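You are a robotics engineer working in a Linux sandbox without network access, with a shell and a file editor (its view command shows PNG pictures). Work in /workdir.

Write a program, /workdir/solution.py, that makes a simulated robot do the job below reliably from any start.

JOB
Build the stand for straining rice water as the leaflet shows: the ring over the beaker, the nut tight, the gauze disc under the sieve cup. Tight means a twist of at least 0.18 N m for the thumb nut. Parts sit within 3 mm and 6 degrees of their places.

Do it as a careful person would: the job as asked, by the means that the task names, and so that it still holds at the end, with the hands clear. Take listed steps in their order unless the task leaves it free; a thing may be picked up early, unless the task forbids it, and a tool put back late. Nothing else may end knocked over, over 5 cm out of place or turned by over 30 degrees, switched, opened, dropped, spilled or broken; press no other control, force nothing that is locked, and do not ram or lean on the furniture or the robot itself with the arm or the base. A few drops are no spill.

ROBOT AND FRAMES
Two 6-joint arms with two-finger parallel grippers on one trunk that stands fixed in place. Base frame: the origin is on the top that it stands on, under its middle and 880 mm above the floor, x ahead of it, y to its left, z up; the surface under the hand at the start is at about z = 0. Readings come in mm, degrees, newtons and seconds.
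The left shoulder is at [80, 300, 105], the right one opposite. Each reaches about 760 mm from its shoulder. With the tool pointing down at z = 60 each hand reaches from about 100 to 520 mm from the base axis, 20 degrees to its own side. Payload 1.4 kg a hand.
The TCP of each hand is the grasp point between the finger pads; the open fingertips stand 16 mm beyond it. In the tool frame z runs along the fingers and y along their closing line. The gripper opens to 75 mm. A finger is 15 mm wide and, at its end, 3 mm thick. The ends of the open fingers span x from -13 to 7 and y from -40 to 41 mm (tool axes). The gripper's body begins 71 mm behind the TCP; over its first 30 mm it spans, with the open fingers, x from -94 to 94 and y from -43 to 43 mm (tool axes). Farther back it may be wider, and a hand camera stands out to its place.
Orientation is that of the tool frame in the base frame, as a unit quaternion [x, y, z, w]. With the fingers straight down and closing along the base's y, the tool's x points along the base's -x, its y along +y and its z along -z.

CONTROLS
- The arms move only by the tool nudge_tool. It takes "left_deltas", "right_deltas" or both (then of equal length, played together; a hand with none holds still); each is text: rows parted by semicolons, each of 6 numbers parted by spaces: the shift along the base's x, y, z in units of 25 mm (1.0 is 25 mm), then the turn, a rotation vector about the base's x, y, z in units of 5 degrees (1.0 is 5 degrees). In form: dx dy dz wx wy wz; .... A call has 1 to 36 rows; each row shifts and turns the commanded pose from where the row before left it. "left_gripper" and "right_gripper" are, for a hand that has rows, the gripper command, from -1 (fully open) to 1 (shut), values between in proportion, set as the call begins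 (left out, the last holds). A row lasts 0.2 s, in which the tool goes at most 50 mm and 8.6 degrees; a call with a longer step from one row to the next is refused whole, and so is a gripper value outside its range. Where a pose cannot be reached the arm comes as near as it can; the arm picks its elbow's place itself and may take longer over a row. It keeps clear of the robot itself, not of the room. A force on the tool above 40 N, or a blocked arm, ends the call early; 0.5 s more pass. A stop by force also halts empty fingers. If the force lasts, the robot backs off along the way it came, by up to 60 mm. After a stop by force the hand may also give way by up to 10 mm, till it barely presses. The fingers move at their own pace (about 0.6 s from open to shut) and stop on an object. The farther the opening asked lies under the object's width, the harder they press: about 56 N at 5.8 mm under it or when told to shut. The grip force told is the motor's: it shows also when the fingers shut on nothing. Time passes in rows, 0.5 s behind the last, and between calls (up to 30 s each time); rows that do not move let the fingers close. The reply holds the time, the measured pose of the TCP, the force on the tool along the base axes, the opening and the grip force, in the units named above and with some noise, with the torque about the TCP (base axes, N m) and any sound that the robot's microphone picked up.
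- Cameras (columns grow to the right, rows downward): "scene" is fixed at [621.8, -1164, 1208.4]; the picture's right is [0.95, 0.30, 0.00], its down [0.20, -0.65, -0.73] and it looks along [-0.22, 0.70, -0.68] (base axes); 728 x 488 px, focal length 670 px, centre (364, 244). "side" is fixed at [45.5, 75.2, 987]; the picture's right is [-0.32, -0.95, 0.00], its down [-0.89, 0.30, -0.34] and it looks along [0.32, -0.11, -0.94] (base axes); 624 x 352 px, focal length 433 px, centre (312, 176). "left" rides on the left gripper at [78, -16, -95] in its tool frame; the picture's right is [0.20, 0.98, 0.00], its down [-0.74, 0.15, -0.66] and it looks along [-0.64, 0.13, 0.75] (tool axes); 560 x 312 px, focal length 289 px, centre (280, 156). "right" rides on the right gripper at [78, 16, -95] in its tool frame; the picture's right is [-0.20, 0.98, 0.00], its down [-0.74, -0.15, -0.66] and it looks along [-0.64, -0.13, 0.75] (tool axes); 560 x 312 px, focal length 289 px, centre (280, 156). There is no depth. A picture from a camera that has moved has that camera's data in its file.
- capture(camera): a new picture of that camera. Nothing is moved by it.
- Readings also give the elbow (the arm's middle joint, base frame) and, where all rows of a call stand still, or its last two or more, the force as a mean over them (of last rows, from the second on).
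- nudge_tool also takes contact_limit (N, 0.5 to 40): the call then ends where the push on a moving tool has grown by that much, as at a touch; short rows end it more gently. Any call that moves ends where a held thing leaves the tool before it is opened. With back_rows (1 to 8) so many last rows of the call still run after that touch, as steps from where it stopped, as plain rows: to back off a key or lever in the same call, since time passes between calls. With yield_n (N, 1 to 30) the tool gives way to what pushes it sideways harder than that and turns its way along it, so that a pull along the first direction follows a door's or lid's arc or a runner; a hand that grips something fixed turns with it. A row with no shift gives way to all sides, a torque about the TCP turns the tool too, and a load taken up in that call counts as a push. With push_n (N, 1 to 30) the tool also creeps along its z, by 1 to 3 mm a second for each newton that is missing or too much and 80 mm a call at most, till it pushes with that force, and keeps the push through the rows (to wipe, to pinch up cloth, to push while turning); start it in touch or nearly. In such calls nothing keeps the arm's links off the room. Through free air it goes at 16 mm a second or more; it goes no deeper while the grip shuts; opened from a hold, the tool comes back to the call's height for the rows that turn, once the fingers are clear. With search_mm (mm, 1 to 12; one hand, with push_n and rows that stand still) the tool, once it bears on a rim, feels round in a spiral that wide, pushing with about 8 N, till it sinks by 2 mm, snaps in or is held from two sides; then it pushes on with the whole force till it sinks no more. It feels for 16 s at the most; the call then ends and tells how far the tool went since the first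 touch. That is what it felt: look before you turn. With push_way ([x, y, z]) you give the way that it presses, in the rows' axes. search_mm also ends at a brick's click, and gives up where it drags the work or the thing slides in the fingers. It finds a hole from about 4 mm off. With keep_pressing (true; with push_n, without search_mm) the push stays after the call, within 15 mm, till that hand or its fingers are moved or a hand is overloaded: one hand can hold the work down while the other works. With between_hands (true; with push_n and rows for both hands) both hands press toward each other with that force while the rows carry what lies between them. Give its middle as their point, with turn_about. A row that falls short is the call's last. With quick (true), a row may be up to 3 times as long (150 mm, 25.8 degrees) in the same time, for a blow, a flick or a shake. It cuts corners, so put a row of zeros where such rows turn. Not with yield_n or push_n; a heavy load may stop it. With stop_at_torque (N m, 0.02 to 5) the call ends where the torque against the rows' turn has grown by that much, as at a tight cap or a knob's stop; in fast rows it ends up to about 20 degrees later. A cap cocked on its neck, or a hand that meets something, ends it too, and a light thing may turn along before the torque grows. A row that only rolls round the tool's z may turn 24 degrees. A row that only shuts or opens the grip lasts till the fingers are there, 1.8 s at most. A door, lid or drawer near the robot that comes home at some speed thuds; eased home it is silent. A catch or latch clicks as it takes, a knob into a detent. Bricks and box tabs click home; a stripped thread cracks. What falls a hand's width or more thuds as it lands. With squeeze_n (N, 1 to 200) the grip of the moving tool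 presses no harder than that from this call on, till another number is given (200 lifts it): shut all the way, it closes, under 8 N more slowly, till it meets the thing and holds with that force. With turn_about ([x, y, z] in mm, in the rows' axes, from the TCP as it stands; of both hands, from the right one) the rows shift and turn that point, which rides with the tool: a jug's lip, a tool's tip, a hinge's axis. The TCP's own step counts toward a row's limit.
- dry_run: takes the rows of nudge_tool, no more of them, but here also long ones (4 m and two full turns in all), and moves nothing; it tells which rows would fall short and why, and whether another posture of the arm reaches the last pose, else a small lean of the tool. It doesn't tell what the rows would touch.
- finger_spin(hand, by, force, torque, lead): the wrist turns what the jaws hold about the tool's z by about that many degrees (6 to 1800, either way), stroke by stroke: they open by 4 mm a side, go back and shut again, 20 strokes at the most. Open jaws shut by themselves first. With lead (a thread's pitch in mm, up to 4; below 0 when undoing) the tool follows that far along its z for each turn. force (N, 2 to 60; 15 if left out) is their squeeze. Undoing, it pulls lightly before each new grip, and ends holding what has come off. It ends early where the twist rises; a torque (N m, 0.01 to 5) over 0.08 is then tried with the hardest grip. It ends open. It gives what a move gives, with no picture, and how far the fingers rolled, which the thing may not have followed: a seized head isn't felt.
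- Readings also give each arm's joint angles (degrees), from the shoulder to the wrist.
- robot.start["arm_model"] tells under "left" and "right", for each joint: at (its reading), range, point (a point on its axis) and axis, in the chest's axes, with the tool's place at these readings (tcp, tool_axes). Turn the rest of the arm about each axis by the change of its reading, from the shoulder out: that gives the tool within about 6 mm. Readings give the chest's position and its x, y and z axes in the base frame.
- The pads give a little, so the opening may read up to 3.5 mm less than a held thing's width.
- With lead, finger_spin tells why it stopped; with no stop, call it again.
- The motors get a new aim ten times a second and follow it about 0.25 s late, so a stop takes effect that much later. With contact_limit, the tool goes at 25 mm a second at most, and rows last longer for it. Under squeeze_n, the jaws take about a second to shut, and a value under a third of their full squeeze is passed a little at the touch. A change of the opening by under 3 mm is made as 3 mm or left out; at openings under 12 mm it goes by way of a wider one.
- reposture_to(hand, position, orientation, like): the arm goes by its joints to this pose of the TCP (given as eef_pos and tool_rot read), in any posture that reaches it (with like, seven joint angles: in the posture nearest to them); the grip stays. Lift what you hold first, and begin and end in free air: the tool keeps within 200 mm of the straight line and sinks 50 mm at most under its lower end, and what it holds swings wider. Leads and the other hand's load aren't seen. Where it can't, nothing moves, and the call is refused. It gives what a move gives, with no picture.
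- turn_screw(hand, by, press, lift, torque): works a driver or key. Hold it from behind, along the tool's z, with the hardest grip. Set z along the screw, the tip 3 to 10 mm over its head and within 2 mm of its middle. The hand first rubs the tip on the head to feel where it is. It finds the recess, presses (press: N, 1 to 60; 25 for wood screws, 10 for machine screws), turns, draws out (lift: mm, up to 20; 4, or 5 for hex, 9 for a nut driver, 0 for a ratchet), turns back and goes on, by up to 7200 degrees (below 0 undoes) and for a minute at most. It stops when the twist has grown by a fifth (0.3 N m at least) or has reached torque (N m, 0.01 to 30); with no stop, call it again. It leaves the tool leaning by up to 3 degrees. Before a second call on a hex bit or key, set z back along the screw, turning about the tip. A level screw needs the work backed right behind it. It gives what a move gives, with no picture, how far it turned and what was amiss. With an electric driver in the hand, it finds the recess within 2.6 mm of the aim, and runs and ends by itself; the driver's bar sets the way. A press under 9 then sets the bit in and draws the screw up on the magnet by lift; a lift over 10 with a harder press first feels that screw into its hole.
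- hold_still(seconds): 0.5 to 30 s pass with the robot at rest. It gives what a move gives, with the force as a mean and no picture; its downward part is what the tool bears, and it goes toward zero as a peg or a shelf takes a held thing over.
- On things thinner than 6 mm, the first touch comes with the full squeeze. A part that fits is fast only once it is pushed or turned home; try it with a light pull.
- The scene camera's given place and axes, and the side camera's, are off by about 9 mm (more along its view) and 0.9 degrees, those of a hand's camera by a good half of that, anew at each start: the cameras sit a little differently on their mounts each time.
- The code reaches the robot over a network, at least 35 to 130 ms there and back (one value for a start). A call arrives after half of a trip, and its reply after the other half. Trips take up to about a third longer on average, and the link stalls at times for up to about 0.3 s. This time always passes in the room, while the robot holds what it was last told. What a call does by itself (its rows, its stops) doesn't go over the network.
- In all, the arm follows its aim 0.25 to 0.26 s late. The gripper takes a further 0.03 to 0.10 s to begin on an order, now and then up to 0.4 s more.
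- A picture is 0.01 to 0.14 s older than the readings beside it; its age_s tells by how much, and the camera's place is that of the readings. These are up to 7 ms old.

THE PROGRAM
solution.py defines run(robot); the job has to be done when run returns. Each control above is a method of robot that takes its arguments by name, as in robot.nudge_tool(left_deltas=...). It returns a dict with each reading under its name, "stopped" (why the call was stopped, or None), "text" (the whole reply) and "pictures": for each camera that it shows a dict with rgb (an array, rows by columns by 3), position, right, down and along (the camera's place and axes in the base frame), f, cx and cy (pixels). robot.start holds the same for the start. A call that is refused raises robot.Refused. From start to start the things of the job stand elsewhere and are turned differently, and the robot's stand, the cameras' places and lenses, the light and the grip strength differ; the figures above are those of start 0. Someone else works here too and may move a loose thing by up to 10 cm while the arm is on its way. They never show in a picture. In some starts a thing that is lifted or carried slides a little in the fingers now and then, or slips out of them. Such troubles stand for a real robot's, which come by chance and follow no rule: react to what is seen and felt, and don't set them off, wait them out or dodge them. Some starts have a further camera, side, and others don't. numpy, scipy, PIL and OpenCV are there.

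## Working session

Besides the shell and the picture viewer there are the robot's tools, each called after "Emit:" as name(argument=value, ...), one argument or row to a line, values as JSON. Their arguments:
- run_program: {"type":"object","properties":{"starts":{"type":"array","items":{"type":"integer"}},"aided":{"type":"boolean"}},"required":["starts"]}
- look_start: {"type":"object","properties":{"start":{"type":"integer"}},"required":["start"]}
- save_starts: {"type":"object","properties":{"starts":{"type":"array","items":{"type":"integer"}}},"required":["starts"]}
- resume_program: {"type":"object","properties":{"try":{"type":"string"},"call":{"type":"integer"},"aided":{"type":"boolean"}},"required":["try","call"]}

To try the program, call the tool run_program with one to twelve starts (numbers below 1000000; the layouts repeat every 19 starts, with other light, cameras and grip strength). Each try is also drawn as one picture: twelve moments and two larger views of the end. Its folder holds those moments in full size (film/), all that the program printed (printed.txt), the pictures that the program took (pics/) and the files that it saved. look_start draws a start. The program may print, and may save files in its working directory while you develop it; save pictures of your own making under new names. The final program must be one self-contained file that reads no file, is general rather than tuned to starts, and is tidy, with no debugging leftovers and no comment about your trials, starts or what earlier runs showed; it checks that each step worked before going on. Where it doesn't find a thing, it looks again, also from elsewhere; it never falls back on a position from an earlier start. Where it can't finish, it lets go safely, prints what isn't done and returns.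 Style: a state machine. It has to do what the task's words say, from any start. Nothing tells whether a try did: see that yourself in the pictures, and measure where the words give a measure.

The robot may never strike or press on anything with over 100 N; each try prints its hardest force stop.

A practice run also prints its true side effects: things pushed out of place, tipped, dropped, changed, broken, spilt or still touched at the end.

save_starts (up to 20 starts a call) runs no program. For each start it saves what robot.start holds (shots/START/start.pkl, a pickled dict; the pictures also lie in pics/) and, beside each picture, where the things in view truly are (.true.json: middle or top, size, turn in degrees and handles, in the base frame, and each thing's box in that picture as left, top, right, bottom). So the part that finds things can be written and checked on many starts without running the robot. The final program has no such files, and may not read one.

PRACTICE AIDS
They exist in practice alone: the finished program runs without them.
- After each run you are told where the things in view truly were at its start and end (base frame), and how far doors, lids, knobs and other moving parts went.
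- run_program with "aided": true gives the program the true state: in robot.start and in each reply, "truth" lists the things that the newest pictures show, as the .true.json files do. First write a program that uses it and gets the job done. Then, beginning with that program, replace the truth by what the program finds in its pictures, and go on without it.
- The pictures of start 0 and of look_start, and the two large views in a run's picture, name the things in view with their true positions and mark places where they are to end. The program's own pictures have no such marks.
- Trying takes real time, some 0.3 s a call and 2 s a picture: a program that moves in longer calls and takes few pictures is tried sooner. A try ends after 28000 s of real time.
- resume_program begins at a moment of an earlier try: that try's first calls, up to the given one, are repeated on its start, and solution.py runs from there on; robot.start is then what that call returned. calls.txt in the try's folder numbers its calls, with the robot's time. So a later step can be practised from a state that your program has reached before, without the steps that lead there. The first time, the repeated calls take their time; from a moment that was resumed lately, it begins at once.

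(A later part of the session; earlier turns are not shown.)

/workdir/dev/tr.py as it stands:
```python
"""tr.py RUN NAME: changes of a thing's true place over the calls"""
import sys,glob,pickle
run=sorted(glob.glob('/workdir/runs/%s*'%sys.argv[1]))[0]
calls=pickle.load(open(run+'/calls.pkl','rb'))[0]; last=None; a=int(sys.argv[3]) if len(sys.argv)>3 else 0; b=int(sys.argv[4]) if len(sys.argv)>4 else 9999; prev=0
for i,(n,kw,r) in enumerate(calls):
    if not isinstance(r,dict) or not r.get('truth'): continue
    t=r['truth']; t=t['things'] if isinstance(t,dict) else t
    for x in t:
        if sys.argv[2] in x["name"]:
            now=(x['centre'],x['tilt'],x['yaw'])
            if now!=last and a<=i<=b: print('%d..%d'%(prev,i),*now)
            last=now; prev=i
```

Emit:
run_program(
  starts=[64,65,68,69,70,71,72,73,74,75],
  aided=true,
)

```text
start 64: the program ran to its end; ended at 1222 s after 657 calls; force stops 0; side effects: none; picture: runs/033_start64/film.png
truly, at the start (base frame, mm): square post middle [453.0, -15.0, 91.0], turned -90.0 degrees; measuring beaker middle [195.0, 102.0, 55.0], turned 70.0 degrees; ring arm middle [235.0, -55.0, 30.0], turned -90.0 degrees; filter cone middle [440.0, 100.0, 60.0], turned -90.0 degrees; gauze disc middle [328.0, 135.0, 21.0], turned 88.0 degrees; sieve cup middle [365.0, -207.0, 29.0], turned 0.0 degrees; sieve lid middle [235.0, -207.0, 28.0], turned -90.0 degrees; thumb nut middle [460.0, -187.0, 20.0], turned 90.0 degrees; saucepan middle [303.0, -371.0, 42.0], turned -175.0 degrees; kitchen scale middle [240.0, 265.0, 9.0], turned -88.0 degrees; kitchen scale tare button middle [156.0, 207.0, 19.0], slid to -0.0 (shut 0.0, open 2.0); stand foot middle [355.0, -55.0, 40.0], turned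 -90.0 degrees; strainer parts board middle [335.0, -55.0, 35.0], turned -90.0 degrees; plastic jar middle [405.0, 438.0, 309.0], turned -90.0 degrees; strainer leaflet middle [631.0, 49.0, 133.0], turned -88.0 degrees; jar lid middle [405.0, 438.0, 372.0], turned -90.0 degrees
truly, at the end (base frame, mm): square post middle [356.0, -10.0, 105.0], turned -90.0 degrees; measuring beaker middle [355.0, -83.0, 69.0], turned 70.0 degrees; ring arm middle [355.0, -60.0, 162.0], turned -91.0 degrees; filter cone middle [355.0, -84.0, 152.0], turned -87.0 degrees; gauze disc middle [355.0, -84.0, 174.0], turned 58.0 degrees; sieve cup middle [355.0, -106.0, 203.0], turned -89.0 degrees; sieve lid middle [355.0, -83.0, 229.0], turned -88.0 degrees; thumb nut middle [356.0, -11.0, 181.0], turned 108.0 degrees; kitchen scale middle [240.0, 265.0, 9.0], turned -88.0 degrees; kitchen scale tare button middle [156.0, 207.0, 19.0], slid to -0.0 (shut 0.0, open 2.0); saucepan middle [303.0, -371.0, 42.0], turned -175.0 degrees; plastic jar middle [405.0, 438.0, 309.0], turned -90.0 degrees; steel bowl middle [275.0, -615.0, 26.0], turned -90.0 degrees; jar lid middle [405.0, 438.0, 372.0], turned -90.0 degrees; stand foot middle [355.0, -55.0, 40.0], turned -90.0 degrees; strainer parts board middle [335.0, -55.0, 35.0], turned -90.0 degrees
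truly, parts that move: kitchen scale tare button slides from 0 (shut) to 2 (open) mm: -0 at the start, -0 to -0 on the way, -0 at the end
The stand is built.
calls 658 pictures 132 cpu 182

start 65: the program ran to its end; ended at 1448 s after 769 calls; force stops 0; side effects: none; picture: runs/033_start65/film.png
truly, at the start (base frame, mm): square post middle [503.0, 35.0, 91.0], turned -90.0 degrees; measuring beaker middle [279.0, 115.0, 55.0], turned -96.0 degrees; ring arm middle [285.0, -5.0, 30.0], turned -90.0 degrees; filter cone middle [490.0, 150.0, 60.0], turned -90.0 degrees; gauze disc middle [382.0, 150.0, 21.0], turned -90.0 degrees; sieve cup middle [415.0, -157.0, 29.0], turned 0.0 degrees; sieve lid middle [224.0, -153.0, 25.0], turned 39.0 degrees; thumb nut middle [532.0, -87.0, 20.0], turned 70.0 degrees; saucepan middle [353.0, -321.0, 42.0], turned -175.0 degrees; kitchen scale middle [290.0, 315.0, 9.0], turned -88.0 degrees; kitchen scale tare button middle [206.0, 257.0, 19.0], slid to -0.0 (shut 0.0, open 2.0); plastic jar middle [455.0, 488.0, 309.0], turned -90.0 degrees; steel bowl middle [325.0, -565.0, 26.0], turned -90.0 degrees; stand foot middle [405.0, -5.0, 40.0], turned -90.0 degrees; strainer parts board middle [385.0, -5.0, 35.0], turned -90.0 degrees; jar lid middle [455.0, 488.0, 372.0], turned -90.0 degrees
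truly, at the end (base frame, mm): square post middle [405.0, 40.0, 105.0], turned -90.0 degrees; measuring beaker middle [405.0, -34.0, 69.0], turned -95.0 degrees; ring arm middle [405.0, -10.0, 162.0], turned -91.0 degrees; filter cone middle [404.0, -34.0, 152.0], turned -104.0 degrees; gauze disc middle [405.0, -34.0, 174.0], turned -90.0 degrees; sieve cup middle [404.0, -56.0, 203.0], turned -89.0 degrees; sieve lid middle [404.0, -34.0, 229.0], turned 84.0 degrees; thumb nut middle [405.0, 39.0, 181.0], turned 48.0 degrees; kitchen scale tare button middle [206.0, 257.0, 19.0], slid to -0.0 (shut 0.0, open 2.0); kitchen scale middle [290.0, 315.0, 9.0], turned -88.0 degrees; saucepan middle [353.0, -321.0, 42.0], turned -175.0 degrees; steel bowl middle [325.0, -565.0, 26.0], turned -90.0 degrees; plastic jar middle [455.0, 488.0, 309.0], turned -90.0 degrees; jar lid middle [455.0, 488.0, 372.0], turned -90.0 degrees; top drawer unit drawer middle [152.0, -525.0, -125.0], slid to 0.0 (shut 0.0, open 475.0); stand foot middle [405.0, -5.0, 40.0], turned -90.0 degrees
truly, parts that move: kitchen scale tare button slides from 0 (shut) to 2 (open) mm: -0 at the start, -0 to -0 on the way, -0 at the end; top drawer unit drawer slides from 0 (shut) to 475 (open) mm: 0 at the start, 0 to 0 on the way, 0 at the end
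nut: stopped in row 18 (right hand): the held thing left the tool; the commanded pose is now the measured one
nut: stopped in row 1 (right hand): the held thing left the tool; the commanded pose is now the measured one
The stand is built.
calls 770 pictures 149 cpu 263

start 68: the program ran to its end; ended at 1543 s after 515 calls; force stops 0; side effects: none; picture: runs/033_start68/film.png
truly, at the start (base frame, mm): square post middle [503.0, 135.0, 91.0], turned -90.0 degrees; measuring beaker middle [255.0, 236.0, 55.0], turned -63.0 degrees; ring arm middle [285.0, 95.0, 30.0], turned -90.0 degrees; filter cone middle [490.0, 250.0, 60.0], turned -90.0 degrees; gauze disc middle [354.0, 257.0, 21.0], turned 150.0 degrees; sieve cup middle [415.0, -57.0, 29.0], turned 0.0 degrees; sieve lid middle [283.0, -46.0, 28.0], turned 101.0 degrees; thumb nut middle [493.0, 86.0, 20.0], turned 21.0 degrees; saucepan middle [353.0, -221.0, 42.0], turned -175.0 degrees; kitchen scale middle [290.0, 415.0, 9.0], turned -88.0 degrees; steel bowl middle [325.0, -465.0, 26.0], turned -90.0 degrees; stand foot middle [405.0, 95.0, 40.0], turned -90.0 degrees; strainer parts board middle [385.0, 95.0, 35.0], turned -90.0 degrees; kitchen scale tare button middle [206.0, 357.0, 19.0], slid to -0.0 (shut 0.0, open 2.0); steel tumbler middle [485.0, -535.0, 48.0], turned -90.0 degrees; funnel middle [615.0, -450.0, 41.0], turned -50.0 degrees
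truly, at the end (base frame, mm): square post middle [405.0, 141.0, 105.0], turned -90.0 degrees; measuring beaker middle [404.0, 67.0, 69.0], turned -62.0 degrees; ring arm middle [494.0, -59.0, 29.0], turned -89.0 degrees; filter cone middle [490.0, 250.0, 60.0], turned -90.0 degrees; gauze disc middle [354.0, 257.0, 21.0], turned 149.0 degrees; sieve cup middle [413.0, -53.0, 32.0], turned -3.0 degrees; sieve lid middle [283.0, -46.0, 28.0], turned 101.0 degrees; thumb nut middle [493.0, 86.0, 20.0], turned 21.0 degrees; stand foot middle [405.0, 95.0, 40.0], turned -90.0 degrees; strainer parts board middle [385.0, 95.0, 35.0], turned -90.0 degrees; saucepan middle [353.0, -221.0, 42.0], turned -175.0 degrees; steel bowl middle [325.0, -465.0, 26.0], turned -90.0 degrees; strainer leaflet middle [667.0, 76.0, 133.0], turned -94.0 degrees; strainer middle [303.0, -622.0, 20.0], turned -170.0 degrees; steel tumbler middle [485.0, -535.0, 48.0], turned -90.0 degrees; teaspoon middle [280.0, -725.0, 7.0], turned 7.0 degrees
truly, parts that move: kitchen scale tare button slides from 0 (shut) to 2 (open) mm: -0 at the start, -0 to -0 on the way, -0 at the end
ring: no way to grip and place it
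ring: no way to grip and place it
ring: no way to grip and place it
ring: not found
ring: not found
Not done: ring, nut, cone, disc, cup, lid
calls 516 pictures 110 cpu 323

start 69: the program ran to its end; ended at 1281 s after 677 calls; force stops 0; side effects: none; picture: runs/033_start69/film.png
truly, at the start (base frame, mm): square post middle [503.0, 85.0, 91.0], turned -90.0 degrees; measuring beaker middle [263.0, 182.0, 55.0], turned -99.0 degrees; ring arm middle [285.0, 45.0, 30.0], turned -90.0 degrees; filter cone middle [490.0, 200.0, 60.0], turned -90.0 degrees; gauze disc middle [393.0, 175.0, 21.0], turned -100.0 degrees; sieve cup middle [415.0, -107.0, 29.0], turned 0.0 degrees; sieve lid middle [268.0, -100.0, 28.0], turned -69.0 degrees; thumb nut middle [533.0, -75.0, 20.0], turned 124.0 degrees; saucepan middle [353.0, -271.0, 42.0], turned -175.0 degrees; kitchen scale middle [290.0, 365.0, 9.0], turned -88.0 degrees; kitchen scale tare button middle [206.0, 307.0, 19.0], slid to -0.0 (shut 0.0, open 2.0); steel bowl middle [325.0, -515.0, 26.0], turned -90.0 degrees; stand foot middle [405.0, 45.0, 40.0], turned -90.0 degrees; strainer parts board middle [385.0, 45.0, 35.0], turned -90.0 degrees; funnel middle [615.0, -500.0, 41.0], turned -50.0 degrees; plastic jar middle [455.0, 538.0, 309.0], turned -90.0 degrees
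truly, at the end (base frame, mm): square post middle [406.0, 90.0, 105.0], turned -90.0 degrees; measuring beaker middle [405.0, 17.0, 69.0], turned -98.0 degrees; ring arm middle [405.0, 40.0, 162.0], turned -91.0 degrees; filter cone middle [405.0, 17.0, 152.0], turned -88.0 degrees; gauze disc middle [405.0, 17.0, 174.0], turned -99.0 degrees; sieve cup middle [405.0, -5.0, 203.0], turned -89.0 degrees; sieve lid middle [405.0, 18.0, 229.0], turned -66.0 degrees; thumb nut middle [406.0, 89.0, 181.0], turned 110.0 degrees; kitchen scale tare button middle [206.0, 307.0, 19.0], slid to -0.0 (shut 0.0, open 2.0); kitchen scale middle [290.0, 365.0, 9.0], turned -88.0 degrees; steel bowl middle [325.0, -515.0, 26.0], turned -90.0 degrees; saucepan middle [353.0, -271.0, 42.0], turned -175.0 degrees; plastic jar middle [455.0, 538.0, 309.0], turned -90.0 degrees; jar lid middle [455.0, 538.0, 372.0], turned -90.0 degrees; strainer middle [303.0, -672.0, 20.0], turned -170.0 degrees; steel tumbler middle [485.0, -585.0, 48.0], turned -90.0 degrees
truly, parts that move: kitchen scale tare button slides from 0 (shut) to 2 (open) mm: -0 at the start, -0 to -0 on the way, -0 at the end
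The stand is built.
calls 678 pictures 135 cpu 186

start 70: the program ran to its end; ended at 1294 s after 748 calls; force stops 0; side effects: none; picture: runs/033_start70/film.png
truly, at the start (base frame, mm): square post middle [453.0, -15.0, 91.0], turned -90.0 degrees; measuring beaker middle [247.0, 85.0, 55.0], turned 77.0 degrees; ring arm middle [235.0, -55.0, 30.0], turned -90.0 degrees; filter cone middle [440.0, 100.0, 60.0], turned -90.0 degrees; gauze disc middle [332.0, 100.0, 21.0], turned -90.0 degrees; sieve cup middle [365.0, -207.0, 29.0], turned 0.0 degrees; sieve lid middle [177.0, -207.0, 26.0], turned -109.0 degrees; thumb nut middle [463.0, -126.0, 20.0], turned -126.0 degrees; saucepan middle [303.0, -371.0, 42.0], turned -175.0 degrees; kitchen scale middle [240.0, 265.0, 9.0], turned -88.0 degrees; kitchen scale tare button middle [156.0, 207.0, 19.0], slid to -0.0 (shut 0.0, open 2.0); stand foot middle [355.0, -55.0, 40.0], turned -90.0 degrees; strainer parts board middle [335.0, -55.0, 35.0], turned -90.0 degrees; plastic jar middle [405.0, 438.0, 309.0], turned -90.0 degrees; jar lid middle [405.0, 438.0, 372.0], turned -90.0 degrees; strainer leaflet middle [628.0, -29.0, 133.0], turned -89.0 degrees
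truly, at the end (base frame, mm): square post middle [356.0, -10.0, 105.0], turned -90.0 degrees; measuring beaker middle [355.0, -82.0, 69.0], turned 75.0 degrees; ring arm middle [356.0, -60.0, 162.0], turned -91.0 degrees; filter cone middle [355.0, -83.0, 152.0], turned -91.0 degrees; gauze disc middle [355.0, -84.0, 174.0], turned -92.0 degrees; sieve cup middle [355.0, -106.0, 203.0], turned -91.0 degrees; sieve lid middle [355.0, -84.0, 229.0], turned -49.0 degrees; thumb nut middle [356.0, -11.0, 181.0], turned -169.0 degrees; kitchen scale middle [240.0, 265.0, 9.0], turned -88.0 degrees; kitchen scale tare button middle [156.0, 207.0, 19.0], slid to -0.0 (shut 0.0, open 2.0); saucepan middle [303.0, -371.0, 42.0], turned -175.0 degrees; plastic jar middle [405.0, 438.0, 309.0], turned -90.0 degrees; steel bowl middle [275.0, -615.0, 26.0], turned -90.0 degrees; jar lid middle [405.0, 438.0, 372.0], turned -90.0 degrees; stand foot middle [355.0, -55.0, 40.0], turned -90.0 degrees; strainer parts board middle [335.0, -55.0, 35.0], turned -90.0 degrees
truly, parts that move: kitchen scale tare button slides from 0 (shut) to 2 (open) mm: -0 at the start, -0 to -0 on the way, -0 at the end; top drawer unit drawer slides from 0 (shut) to 475 (open) mm: 0 at the start, 0 to 0 on the way, 0 at the end
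cup: does not sit right
cup: does not sit right
The stand is built.
calls 749 pictures 136 cpu 159

start 71: the program ran to its end; ended at 1142 s after 600 calls; force stops 0; side effects: none; picture: runs/033_start71/film.png
truly, at the start (base frame, mm): square post middle [453.0, 85.0, 91.0], turned -90.0 degrees; measuring beaker middle [249.0, 200.0, 55.0], turned 18.0 degrees; ring arm middle [235.0, 45.0, 30.0], turned -90.0 degrees; filter cone middle [440.0, 200.0, 60.0], turned -90.0 degrees; gauze disc middle [332.0, 200.0, 21.0], turned -90.0 degrees; sieve cup middle [365.0, -107.0, 29.0], turned 0.0 degrees; sieve lid middle [238.0, -79.0, 28.0], turned 97.0 degrees; thumb nut middle [476.0, -26.0, 20.0], turned 5.0 degrees; saucepan middle [303.0, -271.0, 42.0], turned -175.0 degrees; kitchen scale middle [240.0, 365.0, 9.0], turned -88.0 degrees; stand foot middle [355.0, 45.0, 40.0], turned -90.0 degrees; kitchen scale tare button middle [156.0, 307.0, 19.0], slid to -0.0 (shut 0.0, open 2.0); steel bowl middle [275.0, -515.0, 26.0], turned -90.0 degrees; strainer parts board middle [335.0, 45.0, 35.0], turned -90.0 degrees; funnel middle [565.0, -500.0, 41.0], turned -50.0 degrees; strainer leaflet middle [617.0, 95.0, 133.0], turned -89.0 degrees
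truly, at the end (base frame, mm): square post middle [356.0, 90.0, 105.0], turned -90.0 degrees; measuring beaker middle [355.0, 17.0, 69.0], turned 17.0 degrees; ring arm middle [355.0, 40.0, 162.0], turned -91.0 degrees; filter cone middle [355.0, 17.0, 152.0], turned -105.0 degrees; gauze disc middle [355.0, 16.0, 174.0], turned -100.0 degrees; sieve cup middle [355.0, -6.0, 203.0], turned -90.0 degrees; sieve lid middle [355.0, 15.0, 229.0], turned 116.0 degrees; thumb nut middle [356.0, 89.0, 181.0], turned 11.0 degrees; kitchen scale middle [240.0, 365.0, 9.0], turned -88.0 degrees; kitchen scale tare button middle [156.0, 307.0, 19.0], slid to -0.0 (shut 0.0, open 2.0); steel bowl middle [275.0, -515.0, 26.0], turned -90.0 degrees; saucepan middle [303.0, -271.0, 42.0], turned -175.0 degrees; plastic jar middle [405.0, 538.0, 309.0], turned -90.0 degrees; jar lid middle [405.0, 538.0, 372.0], turned -90.0 degrees; strainer middle [253.0, -672.0, 20.0], turned -170.0 degrees; top drawer unit drawer middle [102.0, -475.0, -125.0], slid to 0.0 (shut 0.0, open 475.0)
truly, parts that move: kitchen scale tare button slides from 0 (shut) to 2 (open) mm: -0 at the start, -0 to -0 on the way, -0 at the end; top drawer unit drawer slides from 0 (shut) to 475 (open) mm: 0 at the start, 0 to 0 on the way, 0 at the end
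The stand is built.
calls 601 pictures 124 cpu 173

start 72: the program ran to its end; ended at 1530 s after 846 calls; force stops 0; side effects: none; picture: runs/033_start72/film.png
truly, at the start (base frame, mm): square post middle [503.0, 85.0, 91.0], turned -90.0 degrees; measuring beaker middle [164.0, 197.0, 27.0], turned -101.0 degrees; ring arm middle [285.0, 45.0, 30.0], turned -90.0 degrees; filter cone middle [490.0, 200.0, 60.0], turned -90.0 degrees; gauze disc middle [374.0, 202.0, 21.0], turned -123.0 degrees; sieve cup middle [415.0, -107.0, 29.0], turned 0.0 degrees; sieve lid middle [285.0, -107.0, 28.0], turned -90.0 degrees; thumb nut middle [501.0, 39.0, 20.0], turned 63.0 degrees; saucepan middle [353.0, -271.0, 42.0], turned -175.0 degrees; kitchen scale middle [290.0, 365.0, 9.0], turned -88.0 degrees; kitchen scale tare button middle [206.0, 307.0, 19.0], slid to -0.0 (shut 0.0, open 2.0); steel bowl middle [325.0, -515.0, 26.0], turned -90.0 degrees; stand foot middle [405.0, 45.0, 40.0], turned -90.0 degrees; strainer parts board middle [385.0, 45.0, 35.0], turned -90.0 degrees; plastic jar middle [455.0, 538.0, 309.0], turned -90.0 degrees; steel tumbler middle [485.0, -585.0, 48.0], turned -90.0 degrees
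truly, at the end (base frame, mm): square post middle [405.0, 91.0, 105.0], turned -90.0 degrees; measuring beaker middle [404.0, 17.0, 69.0], turned 114.0 degrees; ring arm middle [405.0, 41.0, 162.0], turned -91.0 degrees; filter cone middle [404.0, 17.0, 152.0], turned -90.0 degrees; gauze disc middle [404.0, 16.0, 174.0], turned -124.0 degrees; sieve cup middle [403.0, -5.0, 203.0], turned -90.0 degrees; sieve lid middle [403.0, 17.0, 229.0], turned -91.0 degrees; thumb nut middle [405.0, 90.0, 181.0], turned 49.0 degrees; kitchen scale tare button middle [206.0, 307.0, 19.0], slid to -0.0 (shut 0.0, open 2.0); kitchen scale middle [290.0, 365.0, 9.0], turned -88.0 degrees; steel bowl middle [325.0, -515.0, 26.0], turned -90.0 degrees; saucepan middle [353.0, -271.0, 42.0], turned -175.0 degrees; plastic jar middle [455.0, 538.0, 309.0], turned -90.0 degrees; strainer middle [303.0, -672.0, 20.0], turned -170.0 degrees; jar lid middle [455.0, 538.0, 372.0], turned -90.0 degrees; steel tumbler middle [485.0, -585.0, 48.0], turned -90.0 degrees
truly, parts that move: kitchen scale tare button slides from 0 (shut) to 2 (open) mm: -0 at the start, -0 to -0 on the way, -0 at the end
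beaker: not seen in the hand
The stand is built.
calls 847 pictures 158 cpu 218

start 73: the program ran to its end; ended at 1284 s after 717 calls; force stops 0; side effects: none; picture: runs/033_start73/film.png
truly, at the start (base frame, mm): square post middle [503.0, 35.0, 91.0], turned -90.0 degrees; measuring beaker middle [246.0, 172.0, 55.0], turned 112.0 degrees; ring arm middle [285.0, -5.0, 30.0], turned -90.0 degrees; filter cone middle [490.0, 150.0, 60.0], turned -90.0 degrees; gauze disc middle [367.0, 195.0, 21.0], turned 116.0 degrees; sieve cup middle [415.0, -157.0, 29.0], turned 0.0 degrees; sieve lid middle [255.0, -146.0, 28.0], turned -45.0 degrees; thumb nut middle [484.0, -7.0, 20.0], turned 75.0 degrees; saucepan middle [353.0, -321.0, 42.0], turned -175.0 degrees; kitchen scale middle [290.0, 315.0, 9.0], turned -88.0 degrees; kitchen scale tare button middle [206.0, 257.0, 19.0], slid to -0.0 (shut 0.0, open 2.0); plastic jar middle [455.0, 488.0, 309.0], turned -90.0 degrees; steel bowl middle [325.0, -565.0, 26.0], turned -90.0 degrees; stand foot middle [405.0, -5.0, 40.0], turned -90.0 degrees; strainer parts board middle [385.0, -5.0, 35.0], turned -90.0 degrees; jar lid middle [455.0, 488.0, 372.0], turned -90.0 degrees
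truly, at the end (base frame, mm): square post middle [406.0, 40.0, 105.0], turned -90.0 degrees; measuring beaker middle [404.0, -33.0, 69.0], turned 112.0 degrees; ring arm middle [405.0, -10.0, 162.0], turned -90.0 degrees; filter cone middle [405.0, -33.0, 152.0], turned -105.0 degrees; gauze disc middle [406.0, -33.0, 174.0], turned 160.0 degrees; sieve cup middle [405.0, -56.0, 203.0], turned -90.0 degrees; sieve lid middle [406.0, -33.0, 229.0], turned -46.0 degrees; thumb nut middle [406.0, 39.0, 181.0], turned 58.0 degrees; kitchen scale tare button middle [206.0, 257.0, 19.0], slid to -0.0 (shut 0.0, open 2.0); kitchen scale middle [290.0, 315.0, 9.0], turned -88.0 degrees; saucepan middle [353.0, -321.0, 42.0], turned -175.0 degrees; steel bowl middle [325.0, -565.0, 26.0], turned -90.0 degrees; plastic jar middle [455.0, 488.0, 309.0], turned -90.0 degrees; jar lid middle [455.0, 488.0, 372.0], turned -90.0 degrees; stand foot middle [405.0, -5.0, 40.0], turned -90.0 degrees; strainer parts board middle [385.0, -5.0, 35.0], turned -90.0 degrees
truly, parts that move: kitchen scale tare button slides from 0 (shut) to 2 (open) mm: -0 at the start, -0 to -0 on the way, -0 at the end
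The stand is built.
calls 718 pictures 139 cpu 182

start 74: the program ran to its end; ended at 1753 s after 960 calls; force stops 0; side effects: none; picture: runs/033_start74/film.png
truly, at the start (base frame, mm): square post middle [503.0, 35.0, 91.0], turned -90.0 degrees; measuring beaker middle [280.0, 150.0, 55.0], turned -90.0 degrees; ring arm middle [285.0, -5.0, 30.0], turned -90.0 degrees; filter cone middle [490.0, 150.0, 60.0], turned -90.0 degrees; gauze disc middle [382.0, 150.0, 21.0], turned -90.0 degrees; sieve cup middle [415.0, -157.0, 29.0], turned 0.0 degrees; sieve lid middle [247.0, -136.0, 28.0], turned 103.0 degrees; thumb nut middle [519.0, -86.0, 20.0], turned 48.0 degrees; saucepan middle [353.0, -321.0, 42.0], turned -175.0 degrees; kitchen scale middle [290.0, 315.0, 9.0], turned -88.0 degrees; kitchen scale tare button middle [206.0, 257.0, 19.0], slid to -0.0 (shut 0.0, open 2.0); plastic jar middle [455.0, 488.0, 309.0], turned -90.0 degrees; steel bowl middle [325.0, -565.0, 26.0], turned -90.0 degrees; stand foot middle [405.0, -5.0, 40.0], turned -90.0 degrees; strainer parts board middle [385.0, -5.0, 35.0], turned -90.0 degrees; jar lid middle [455.0, 488.0, 372.0], turned -90.0 degrees
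truly, at the end (base frame, mm): square post middle [406.0, 41.0, 105.0], turned -90.0 degrees; measuring beaker middle [404.0, -33.0, 69.0], turned -86.0 degrees; ring arm middle [405.0, -10.0, 162.0], turned -91.0 degrees; filter cone middle [405.0, -33.0, 152.0], turned -108.0 degrees; gauze disc middle [406.0, -34.0, 174.0], turned -92.0 degrees; sieve cup middle [407.0, -56.0, 203.0], turned -88.0 degrees; sieve lid middle [407.0, -33.0, 229.0], turned 106.0 degrees; thumb nut middle [406.0, 40.0, 181.0], turned 32.0 degrees; kitchen scale tare button middle [206.0, 257.0, 19.0], slid to -0.0 (shut 0.0, open 2.0); kitchen scale middle [290.0, 315.0, 9.0], turned -88.0 degrees; saucepan middle [353.0, -321.0, 42.0], turned -175.0 degrees; steel bowl middle [325.0, -565.0, 26.0], turned -90.0 degrees; plastic jar middle [455.0, 488.0, 309.0], turned -90.0 degrees; jar lid middle [455.0, 488.0, 372.0], turned -90.0 degrees; top drawer unit drawer middle [152.0, -525.0, -125.0], slid to 0.0 (shut 0.0, open 475.0); stand foot middle [405.0, -5.0, 40.0], turned -90.0 degrees
truly, parts that move: kitchen scale tare button slides from 0 (shut) to 2 (open) mm: -0 at the start, -0 to -0 on the way, -0 at the end; top drawer unit drawer slides from 0 (shut) to 475 (open) mm: 0 at the start, 0 to 0 on the way, 0 at the end
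nut: stopped in row 6 (right hand): the held thing left the tool; the commanded pose is now the measured one
nut: missed on the stud
nut: missed on the stud
cup: missed
cup: does not sit right
cup: does not sit right
cup: does not sit right
The stand is built.
calls 961 pictures 172 cpu 328

start 75: the program ran to its end; ended at 1206 s after 703 calls; force stops 0; side effects: none; picture: runs/033_start75/film.png
truly, at the start (base frame, mm): square post middle [503.0, -15.0, 91.0], turned -90.0 degrees; measuring beaker middle [252.0, 114.0, 55.0], turned -30.0 degrees; ring arm middle [285.0, -55.0, 30.0], turned -90.0 degrees; filter cone middle [490.0, 100.0, 60.0], turned -90.0 degrees; gauze disc middle [368.0, 113.0, 21.0], turned -155.0 degrees; sieve cup middle [415.0, -207.0, 29.0], turned 0.0 degrees; sieve lid middle [276.0, -214.0, 28.0], turned -178.0 degrees; thumb nut middle [546.0, -66.0, 14.0], turned 106.0 degrees; saucepan middle [353.0, -371.0, 42.0], turned -175.0 degrees; kitchen scale middle [290.0, 265.0, 9.0], turned -88.0 degrees; kitchen scale tare button middle [206.0, 207.0, 19.0], slid to -0.0 (shut 0.0, open 2.0); plastic jar middle [455.0, 438.0, 309.0], turned -90.0 degrees; stand foot middle [405.0, -55.0, 40.0], turned -90.0 degrees; strainer parts board middle [385.0, -55.0, 35.0], turned -90.0 degrees; jar lid middle [455.0, 438.0, 372.0], turned -90.0 degrees; steel bowl middle [325.0, -615.0, 26.0], turned -90.0 degrees
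truly, at the end (base frame, mm): square post middle [405.0, -10.0, 105.0], turned -90.0 degrees; measuring beaker middle [404.0, -83.0, 69.0], turned -25.0 degrees; ring arm middle [405.0, -60.0, 162.0], turned -91.0 degrees; filter cone middle [404.0, -84.0, 152.0], turned -105.0 degrees; gauze disc middle [405.0, -84.0, 174.0], turned -155.0 degrees; sieve cup middle [404.0, -107.0, 203.0], turned -89.0 degrees; sieve lid middle [404.0, -84.0, 229.0], turned -180.0 degrees; thumb nut middle [405.0, -11.0, 181.0], turned 107.0 degrees; kitchen scale tare button middle [206.0, 207.0, 19.0], slid to -0.0 (shut 0.0, open 2.0); kitchen scale middle [290.0, 265.0, 9.0], turned -88.0 degrees; saucepan middle [353.0, -371.0, 42.0], turned -175.0 degrees; plastic jar middle [455.0, 438.0, 309.0], turned -90.0 degrees; steel bowl middle [325.0, -615.0, 26.0], turned -90.0 degrees; jar lid middle [455.0, 438.0, 372.0], turned -90.0 degrees; top drawer unit drawer middle [152.0, -575.0, -125.0], slid to 0.0 (shut 0.0, open 475.0); stand foot middle [405.0, -55.0, 40.0], turned -90.0 degrees
truly, parts that move: kitchen scale tare button slides from 0 (shut) to 2 (open) mm: -0 at the start, -0 to -0 on the way, -0 at the end; top drawer unit drawer slides from 0 (shut) to 475 (open) mm: 0 at the start, 0 to 0 on the way, 0 at the end
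The stand is built.
calls 704 pictures 134 cpu 198
```

```bash
cd /workdir; ./S 033 | head -80; wc -l src/*
```

```text
# 033_start64 The stand is built. | calls 658 pictures 132 cpu 182
   52 post[0.6 0.1 0.1 0.2]; 62 SEEK; 109 beaker[0.9 0.3 0.1 0]; 159 ring[0.3 0.2 1.2 0.5]; 395 nut[0.1 0.5 0.4 0]; 443 cone[0.5 0.1 0.4 0]; 505 disc[1.2 0.5 0.5 0]; 527 SET_DOWN; 596 cup[1.2 0 0.4 0]; 645 lid[2.7 0.7 0.8 0]
# 033_start65 nut: stopped in row 18 (right hand): the held thing left the tool; the commanded pose is now the measured one | nut: stopped in row 1 (right hand): the held thing left the tool; the commanded pose is now the measured one | The stand is built. | calls 770 pictures 149 cpu 263
   56 post[0.3 0 0.2 0.1]; 101 beaker[0.9 0.4 0.2 0]; 162 ring[0.2 0 1.4 0.4]; 184 STOPPED stopped in row 18 (right hand): the held thing left the tool; the commanded pose is now the measured one; 185 RECOVER; 189 SEEK; 231 STOPPED stopped in row 1 (right hand): the held thing left the tool; the commanded pose is now the measured one; 232 RECOVER; 256 SET_DOWN; 509 nut[0.3 0.8 0.5 0]; 565 cone[0.4 0.2 0.4 0]; 629 disc[0.6 0.4 1.3 0]; 651 SET_DOWN; 707 cup[1.4 0.1 0.2 0.3]; 755 lid[1.1 0.4 0.1 0]
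# 033_start68 ring: no way to grip and place it | ring: no way to grip and place it | ring: no way to grip and place it | ring: not found | ring: not found | Not done: ring, nut, cone, disc, cup, lid | calls 516 pictures 110 cpu 323
   6 SEEK; 60 post[0.1 0 0.3 0.2]; 106 beaker[0.6 0.4 0.3 0]; 129 SET_DOWN; 151 RECOVER; 151 SEEK; 248 RECOVER; 248 SEEK; 288 RECOVER; 288 SEEK; 397 RECOVER; 397 SEEK; 511 ABANDON
# 033_start69 The stand is built. | calls 678 pictures 135 cpu 186
   65 post[1.2 0.1 0.2 2.9]; 111 beaker[0.7 0.4 0.2 0]; 162 ring[0.2 0 1.2 1.1]; 185 SET_DOWN; 426 nut[0.6 0.7 0.2 0]; 472 cone[0.4 0.2 0.4 0]; 528 disc[0.8 0.9 0.6 0]; 551 SET_DOWN; 615 cup[1.1 0.4 0.4 0.3]; 663 lid[1.6 0.5 0.2 0]
# 033_start70 cup: does not sit right | cup: does not sit right | The stand is built. | calls 749 pictures 136 cpu 159
   4 SEEK; 58 post[1 0.3 0.1 3.4]; 102 beaker[0.4 0.4 0.2 0]; 155 ring[0.6 0 1.5 0.5]; 409 nut[0.1 0.5 0.5 0]; 453 cone[2.5 0.1 0.6 0]; 502 disc[1.1 0.5 0.9 0]; 527 SET_DOWN; 581 RECOVER; 657 RECOVER; 692 cup[2.4 0.2 0.7 0.1]; 736 lid[0.8 0.5 0.6 0]
# 033_start71 The stand is built. | calls 601 pictures 124 cpu 173
   55 post[0.2 0.3 0.2 1.1]; 99 beaker[0.9 0.4 0.1 0]; 159 ring[0.3 0.6 1.2 0.4]; 396 nut[0.3 0.6 0.3 0]; 447 cone[1 0.2 0.2 0]; 496 disc[1.1 0.7 0.7 0]; 545 cup[1.2 0.5 0.2 0.3]; 588 lid[1.2 0.2 0.4 0]
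# 033_start72 beaker: not seen in the hand | The stand is built. | calls 847 pictures 158 cpu 218
   4 SEEK; 57 post[0.2 0.2 0 0.4]; 76 SET_DOWN; 125 RECOVER; 169 beaker[1.5 0.4 0.2 0]; 216 ring[0.1 0.2 1.5 0.4]; 241 SET_DOWN; 588 nut[0.4 0.6 0.4 0]; 639 cone[0.4 0.3 0.3 0]; 695 disc[0.7 0.9 0.2 0]; 718 SET_DOWN; 785 cup[0.9 0.2 0.4 0.7]; 832 lid[1.3 0.5 0.2 0]
# 033_start73 The stand is built. | calls 718 pictures 139 cpu 182
   47 post[0.4 0.2 0.3 1.2]; 69 SET_DOWN; 121 beaker[0.9 0.4 0.3 0]; 180 ring[0.2 0.2 1.3 1.2]; 472 nut[0.1 0.8 0.1 0]; 522 cone[0.4 0.1 0.4 0]; 569 disc[1.3 0.7 0.4 0]; 593 SET_DOWN; 655 cup[1.3 0.4 0.2 0]; 703 lid[0.4 0.4 0.3 0]
# 033_start74 nut: stopped in row 6 (right hand): the held thing left the tool; the commanded pose is now the measured one | nut: missed on the stud | nut: missed on the stud | cup: missed | cup: does not sit right | cup: does not sit right | cup: does not sit right | The stand is built. | calls 961 pictures 172 cpu 328
   55 post[0.7 0 0.1 0]; 102 beaker[1 0.5 0.3 0]; 158 ring[0.2 0.3 1.3 0.6]; 178 STOPPED stopped in row 6 (right hand): the held thing left the tool; the commanded pose is now the measured one; 179 RECOVER; 183 SEEK; 213 SET_DOWN; 296 RECOVER; 523 RECOVER; 557 nut[0.6 1.1 0.4 0]; 608 cone[0.4 0.1 0.2 0]; 660 disc[1.1 0.1 2 0]; 678 RECOVER; 682 SEEK; 720 SET_DOWN; 774 RECOVER; 815 RECOVER; 854 RECOVER; 899 cup[0.8 0.1 0.5 1]; 946 lid[1 0.6 0.3 0]
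# 033_start75 The stand is built. | calls 704 pictures 134 cpu 198
   57 post[0.1 0.2 0.1 0.6]; 87 SET_DOWN; 147 beaker[1 0.5 0.1 0]; 196 ring[0.3 0.1 1.2 0.6]; 453 nut[0.2 0.8 0.3 0]; 505 cone[0.3 0.1 0.3 0]; 554 disc[0.8 0.6 0.9 0]; 581 SET_DOWN; 639 cup[1 0.1 0.6 0.4]; 689 lid[1.4 0.1 0.6 0]
   232 src/10_geometry.py
   260 src/20_things.py
   240 src/30_arm.py
   167 src/40_view.py
   432 src/45_eyes.py
   311 src/50_plan.py
   229 src/60_move.py
   557 src/70_job.py
  2428 total
```

```bash
cd /workdir; ls; ls tries 2>/dev/null | tail -15; cat L; cat S
```

```text
L
S
build.py
dev
pics
runs
shots
solution.py
src
start0
tools_sum.py
v
#!/bin/bash
# L RUN FROM TO [width]: compact log
d=$(ls -d /workdir/runs/$1 2>/dev/null || ls -d /workdir/runs/*$1* | tail -1)
awk -v a=${2:-0} -v b=${3:-99999} '$1>=a && $1<=b' $d/log.txt | sed 's/  */ /g; s/\[ /[/g; s/ \]/]/g; s/\. / /g; s/\.\]/]/g; s/-0\([] ]\)/0\1/g; s/np.float64//g' | cut -c1-${4:-170}
#!/usr/bin/env python3
"""S RUN: one-screen digest of each start of a run"""
import glob,sys,re
for d in sorted(glob.glob('/workdir/runs/%s_*'%sys.argv[1])):
    print('#',d.split('/')[-1], ' | '.join(l.strip()[:110] for l in open(d+'/printed.txt')))
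    try: lines=open(d+'/log.txt').read().splitlines()
    except: continue
    out=[]
    for l in lines:
        l=re.sub(r' +',' ',l.strip()).replace('[ ','[').replace(' ]',']')
        m=re.match(r'(\d+) DONE (\w+) (\[.*?\])',l)
        if m: out.append('%s %s%s'%(m[1],m[2],m[3].replace('. ',' ').replace('.]',']')))
        elif re.match(r'\d+ == (recover|seek|set_down|abandon)',l): out.append(l.split(' [')[0].replace('== ','').upper())
        elif 'SOUND' in l or 'REFUSED' in l or ('STOPPED' in l and 'torque grew' not in l): out.append(l[:120])
    print('  ','; '.join(out))
```

```bash
cd /workdir; ./L 033_start68 105 260 200 | head -120; python3 dev/tr.py 033_start68 'ring arm' | head -40
```

```text
106 look lr beaker True at [19.5 -28 26.4 0.3 -0.2 -0.1] TRUE [19 -28 69] t0 y-62.0 err [0.4 -0.2 -0.1] t0 | fix=0.48 fix=0.42 beak=0.31(1.2) beak=0.31(1.3) cup=0.56 cup=0.55
106 DONE beaker [0.6 0.4 0.3 0] TRUE [19 -28 69] t0 y-62.0 err [0.4 -0.2 -0.1] t0
106 == advance ['beaker'] t=220.0
106 route l 3 to [-176 283 201] [-30 -32 110 78 90 0]
108 route r 4 to [-198 -482 201] [-30 -32 110 78 90 0]
110 == choose ['beaker'] t=235.8
110 plan right pitch 30 bearing 0 > 0 STOP [100 -100 12 0 0 0]
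110 == approach ['ring'] t=235.8
110 route r 3 to [-117 50 86] [70 48 46 74 118 65]
114 look r ring True at [-100.2 49.8 19.9 0 -0.1 0] TRUE [-100 0 30] t0 y-90.0 err [-0.2 0.3 -0.1] t0 | fix=0.52 ring=0.51(1.7)
114 search ring True [-100.3 49.8 20 0.1 -0.1 0.1] TRUE [-100 0 30] t0 y-90.0 err [-0.3 0.3 -0.1] t0 | ring=0.10(0.3) ring=0.08(0.3) ring=0.11(0.4) ring=0.25(0.8) ring=0.51(1.7) ring=0.08(0.3)
114 == grasp ['ring'] t=249.3
116 jaws r (48,) 50.5
118 line r off [-0.2 3 11.4 1.5 -0.2 0] F [0.8 2.7 1.1] w 47.4
120 trim True 2 [1.4 0.7 2.2 0.4 -0.3 -0.1]
121 look r ring True at [-100.2 49.9 20 0.1 -0.1 0.1] TRUE [-100 0 30] t0 y-90.0 err [-0.2 0.4 -0.1] t0 | fix=0.52 ring=0.45(1.5)
123 line r off [0.7 -1.9 -2.1 -0.2 0.1 0] F [-0.5 -0.3 2.2] w 47.4
124 trim True 1 [-0.1 -1 -0.2 0.3 0.4 0]
125 jaws r (0, 50) 27.0
125 == lift ['ring'] t=265.5
126 line r off [1.1 1.1 -0.2 0.1 0 -0.1] F [-1.9 -4.2 -2.5] w 27.0
127 look r ring True misfit [-200.1 150.6 38 0 -0.1 0] slip [0.1 -0.2 -0.1 0.5 -0.3 -0.1] TRUE [-100 1 60] t0 y-90.0 err [-0.1 0.1 0] t0 | fix=0.55 ring=0.38(1.2) ring=0.38(1.2) ring=0.38(1.2) cup=0.6
127 == carry ['ring'] t=267.5
127 plan right pitch 30 bearing 0 > 0 STOP [100 -100 12 0 0 0]
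127 route r 5 to [94 -100 70] [39 44 58 53 107 33]
129 == set_down ['ring'] t=282.2
130 look r ring True misfit [-1.6 1.1 29.9 0.4 0.3 0.1] slip [0.1 0 -0.1 0 0 0] TRUE [99 -148 51] t1 y-90.0 err [-0.5 -0.5 0.5] t1 | fix=0.38 fix=0.39 ring=0.48(1.6)
132 line r off [9.6 -5.8 6.5 -1.7 -2.1 0] F [2.2 1.1 5.6] w 27.0
143 trim False 11 [7.1 -4 5.7 -1.2 -1.9 0.5]
145 dip/press ((16.680230932591495), 1) [7.1 -4.5 13.6 -1.5 -2 0.4]
145 == release ['ring'] t=302.4
147 jaws r (48,) 48.1
148 line r off [-1.7 3.5 -2.1 0.5 0 -0.3] F [-0.8 0.1 -2.2] w 48.1
150 jaws r (75,) 75.0
150 == check ['ring'] t=308.8
151 search ring True [156.2 -205 11.6 24.3 21 83] TRUE [109 -154 29] t13 y-89.0 err [95 -55.2 -32.9] t29 | ring=0.16(0.0) ring=0.11(0.0) ring=0.14(0.0) ring=0.35(1.2) ring=0.15(0.0) ring=0.34(0.0)
151 look r ring True at [156.2 -205 11.6 24.3 21 83] TRUE [109 -154 29] t13 y-89.0 err [95 -55.2 -32.9] t29 | 
151 == choose ['ring'] t=308.8
151 == recover ['ring'] t=308.8
151 == seek ['ring'] t=308.8
151 route r 3 to [93 -254 140] [20 42 43 80 87 -12]
154 look r None None | fix=0.50
154 route r 2 to [-198 -481 201] [-30 -32 110 78 90 0]
156 route r 2 to [85 -224 139] [24 43 42 81 92 7]
159 look r None None | fix=0.48
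159 search ring False | ring=0.28(0.0) ring=0.14(0.0) ring=0.12(0.0) ring=0.13(0.0) ring=0.12(0.0) ring=0.09(0.0)
159 route r 2 to [-11 -145 139] [39 28 66 72 92 7]
162 look r None None | fix=0.34 fix=0.34 cup=0.14 cup=0.13
162 route r 2 to [-198 -481 201] [-30 -32 110 78 90 0]
163 route r 2 to [-19 -115 139] [43 32 59 75 96 25]
166 look r None None | fix=0.32 fix=0.32
166 search ring False | ring=0.16(0.0) ring=0.20(0.0) ring=0.28(0.0) ring=0.11(0.0) ring=0.20(0.0) ring=0.17(0.0)
166 route r 2 to [-198 -481 202] [-30 -32 110 78 90 0]
168 route l 3 to [120 57 144] [4 30 71 70 67 113]
171 search nut False [108.2 -9.1 12 0.2 -0.2 -0.6] TRUE [108 -9 20] t0 y21.0 err [0.2 -0.1 0] t0 | nut=0.21(0.7) nut=0.24(0.8) nut=0.21(0.6) nut=0.16(0.5) nut=0.17(0.6) nut=0.15(0.4)
171 look l None None | 
171 route l 2 to [-175 283 202] [-30 -32 110 78 90 0]
173 route l 2 to [15 135 145] [10 12 86 69 82 -32]
176 look l None None | fix=0.38 fix=0.38
176 search ring False | ring=0.15(0.0) ring=0.13(0.0) ring=0.13(0.0) ring=0.09(0.0) ring=0.16(0.0) ring=0.11(0.0)
176 search nut True [108.1 -9 11.9 0 0 -0.5] TRUE [108 -9 20] t0 y21.0 err [0.1 0 -0.1] t0 | nut=0.23(0.8) nut=0.24(0.8) nut=0.31(1.0) nut=0.28(0.9) nut=0.24(0.8) nut=0.14(0.5)
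176 route l 2 to [-56 109 247] [15 -4 81 81 78 -26]
179 look l None None | fix=0.35 fix=0.37 cup=0.20 cup=0.21
179 route l 2 to [-175 283 201] [-30 -32 110 78 90 0]
180 route r 2 to [-78 3 225] [62 34 41 75 107 26]
183 look r None None | fix=0.44
183 search ring False | ring=0.35(0.0) ring=0.38(0.0) ring=0.27(0.0) ring=0.35(0.0) ring=0.14(0.0) ring=0.16(0.0)
183 route r 2 to [-159 -15 139] [66 33 58 80 101 49]
186 look r None None | fix=0.43 cup=0.10 cup=0.10
186 route r 2 to [-198 -482 201] [-30 -32 110 78 90 0]
187 route l 3 to [-135 75 145] [33 -14 112 68 87 -10]
190 look l None None | fix=0.44 cup=0.15 cup=0.16
190 search ring False | ring=0.29(1.0) ring=0.30(1.0) ring=0.27(0.9) ring=0.21(0.7) ring=0.23(0.8) ring=0.27(0.9)
190 route l 3 to [-175 283 201] [-30 -32 110 78 90 0]
192 route r 2 to [-126 -236 158] [43 2 94 80 86 -48]
195 look r None None | fix=0.46 cup=0.16 cup=0.17
195 route r 2 to [-198 -482 201] [-30 -32 110 78 90 0]
197 route l 2 to [-93 -20 145] [43 9 90 74 77 -60]
200 look l None None | fix=0.34 fix=0.35 cup=0.16 cup=0.16
200 search ring False | ring=0.08(0.3) ring=0.10(0.3) ring=0.14(0.5) ring=0.09(0.3) ring=0.13(0.4) ring=0.14(0.5)
200 route l 3 to [-55 235 145] [-8 -4 103 72 78 -51]
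203 look l None None | fix=0.50
203 route l 2 to [-174 282 202] [-30 -32 110 78 90 0]
205 route l 3 to [49 203 188] [11 14 79 83 104 -108]
208 look l None None | fix=0.43
208 search ring False | ring=0.08(0.3) ring=0.07(0.2) ring=0.08(0.3) ring=0.06(0.2) ring=0.06(0.2) ring=0.08(0.3)
208 route l 4 to [-174 282 202] [-30 -32 110 78 90 0]
210 route r 3 to [-237 -196 158] [68 -5 102 79 88 -24]
213 look r None None | fix=0.36 fix=0.36
213 route r 3 to [-198 -482 202] [-30 -32 110 78 90 0]
215 route l 3 to [-293 -3 145] [81 -18 114 70 95 22]
218 look l None None | fix=0.38 fix=0.39
218 search ring False | ring=0.05(0.2) ring=0.05(0.2) ring=0.04(0.1) ring=0.05(0.2) ring=0.04(0.1) ring=0.04(0.1)
218 route l 3 to [-151 168 134] [18 -9 112 82 92 -25]
221 look l None None | fix=0.43
221 route l 3 to [-174 282 202] [-30 -32 110 78 90 0]
223 route l 3 to [-231 126 144] [40 -37 124 82 100 40]
226 search cup False [7.4 -151.9 11.9 -0.2 0.1 3.1] TRUE [28 -148 32] t22 y-3.0 err [1.5 -2.7 -3.1] t0 | cup=0.26(0.8) cup=0.23(0.7) cup=0.27(0.8) cup=0.17(0.5) cup=0.26(0.8) cup=0.23(0.7)
226 look l None None | 
226 search ring False | ring=0.10(0.0) ring=0.10(0.0) ring=0.10(0.0) ring=0.08(0.0) ring=0.09(0.0) ring=0.08(0.0)
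226 route l 3 to [-174 282 202] [-30 -32 110 78 90 0]
228 route r 2 to [-237 -8 140] [77 25 69 71 86 -14]
231 look r None None | fix=0.50
231 route r 2 to [-198 -483 202] [-30 -32 110 78 90 0]
233 route r 2 to [-175 -1 140] [69 35 54 81 78 -52]
236 look r None None | fix=0.60
236 search ring True [-177.3 165.9 58.4 0.1 48.3 163.7] TRUE [109 -154 29] t13 y-89.0 err [-278.1 366.3 11.1] t33 | ring=0.19(0.6) ring=0.27(0.9) ring=0.24(0.8) ring=0.25(0.8) ring=0.38(1.3) ring=0.35
236 route r 2 to [-198 -483 202] [-30 -32 110 78 90 0]
238 route r 2 to [-218 78 136] [78 38 52 65 90 1]
242 look r None None | fix=0.54
242 route r 2 to [-198 -483 202] [-30 -32 110 78 90 0]
245 route r 2 to [-183 69 136] [72 39 50 67 81 -18]
248 look r None None | fix=0.55
248 search ring True [-169.5 168.1 57.3 -2.5 49.5 166.1] TRUE [109 -154 29] t13 y-89.0 err [-272.5 368.7 9.8] t33 | ring=0.14(0.5) ring=0.32(1.1) ring=0.32(1.1) ring=0.32(1.1) ring=0.32(1.1) ring=0.32
248 == choose ['ring'] t=628.3
248 == recover ['ring'] t=628.3
248 == seek ['ring'] t=628.3
248 route r 2 to [-198 -483 202] [-30 -32 110 78 90 0]
250 route l 3 to [-167 166 134] [-8 -22 122 83 85 69]
253 look l None None | fix=0.61
0..0 [285.0, 95.0, 30.0] 0 -90.0
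31..32 [285.0, 96.0, 30.0] 0 -90.0
47..48 [285.0, 95.0, 30.0] 0 -90.0
125..126 [285.0, 97.0, 60.0] 0 -90.0
126..127 [285.0, 96.0, 60.0] 0 -90.0
128..129 [483.0, -53.0, 51.0] 1 -90.0
129..130 [484.0, -53.0, 51.0] 1 -90.0
131..132 [495.0, -61.0, 38.0] 2 -90.0
132..133 [495.0, -61.0, 38.0] 3 -90.0
134..135 [494.0, -60.0, 38.0] 3 -90.0
138..139 [493.0, -60.0, 37.0] 3 -90.0
140..141 [493.0, -59.0, 37.0] 3 -90.0
143..144 [492.0, -59.0, 37.0] 3 -90.0
146..147 [494.0, -59.0, 29.0] 13 -89.0
```

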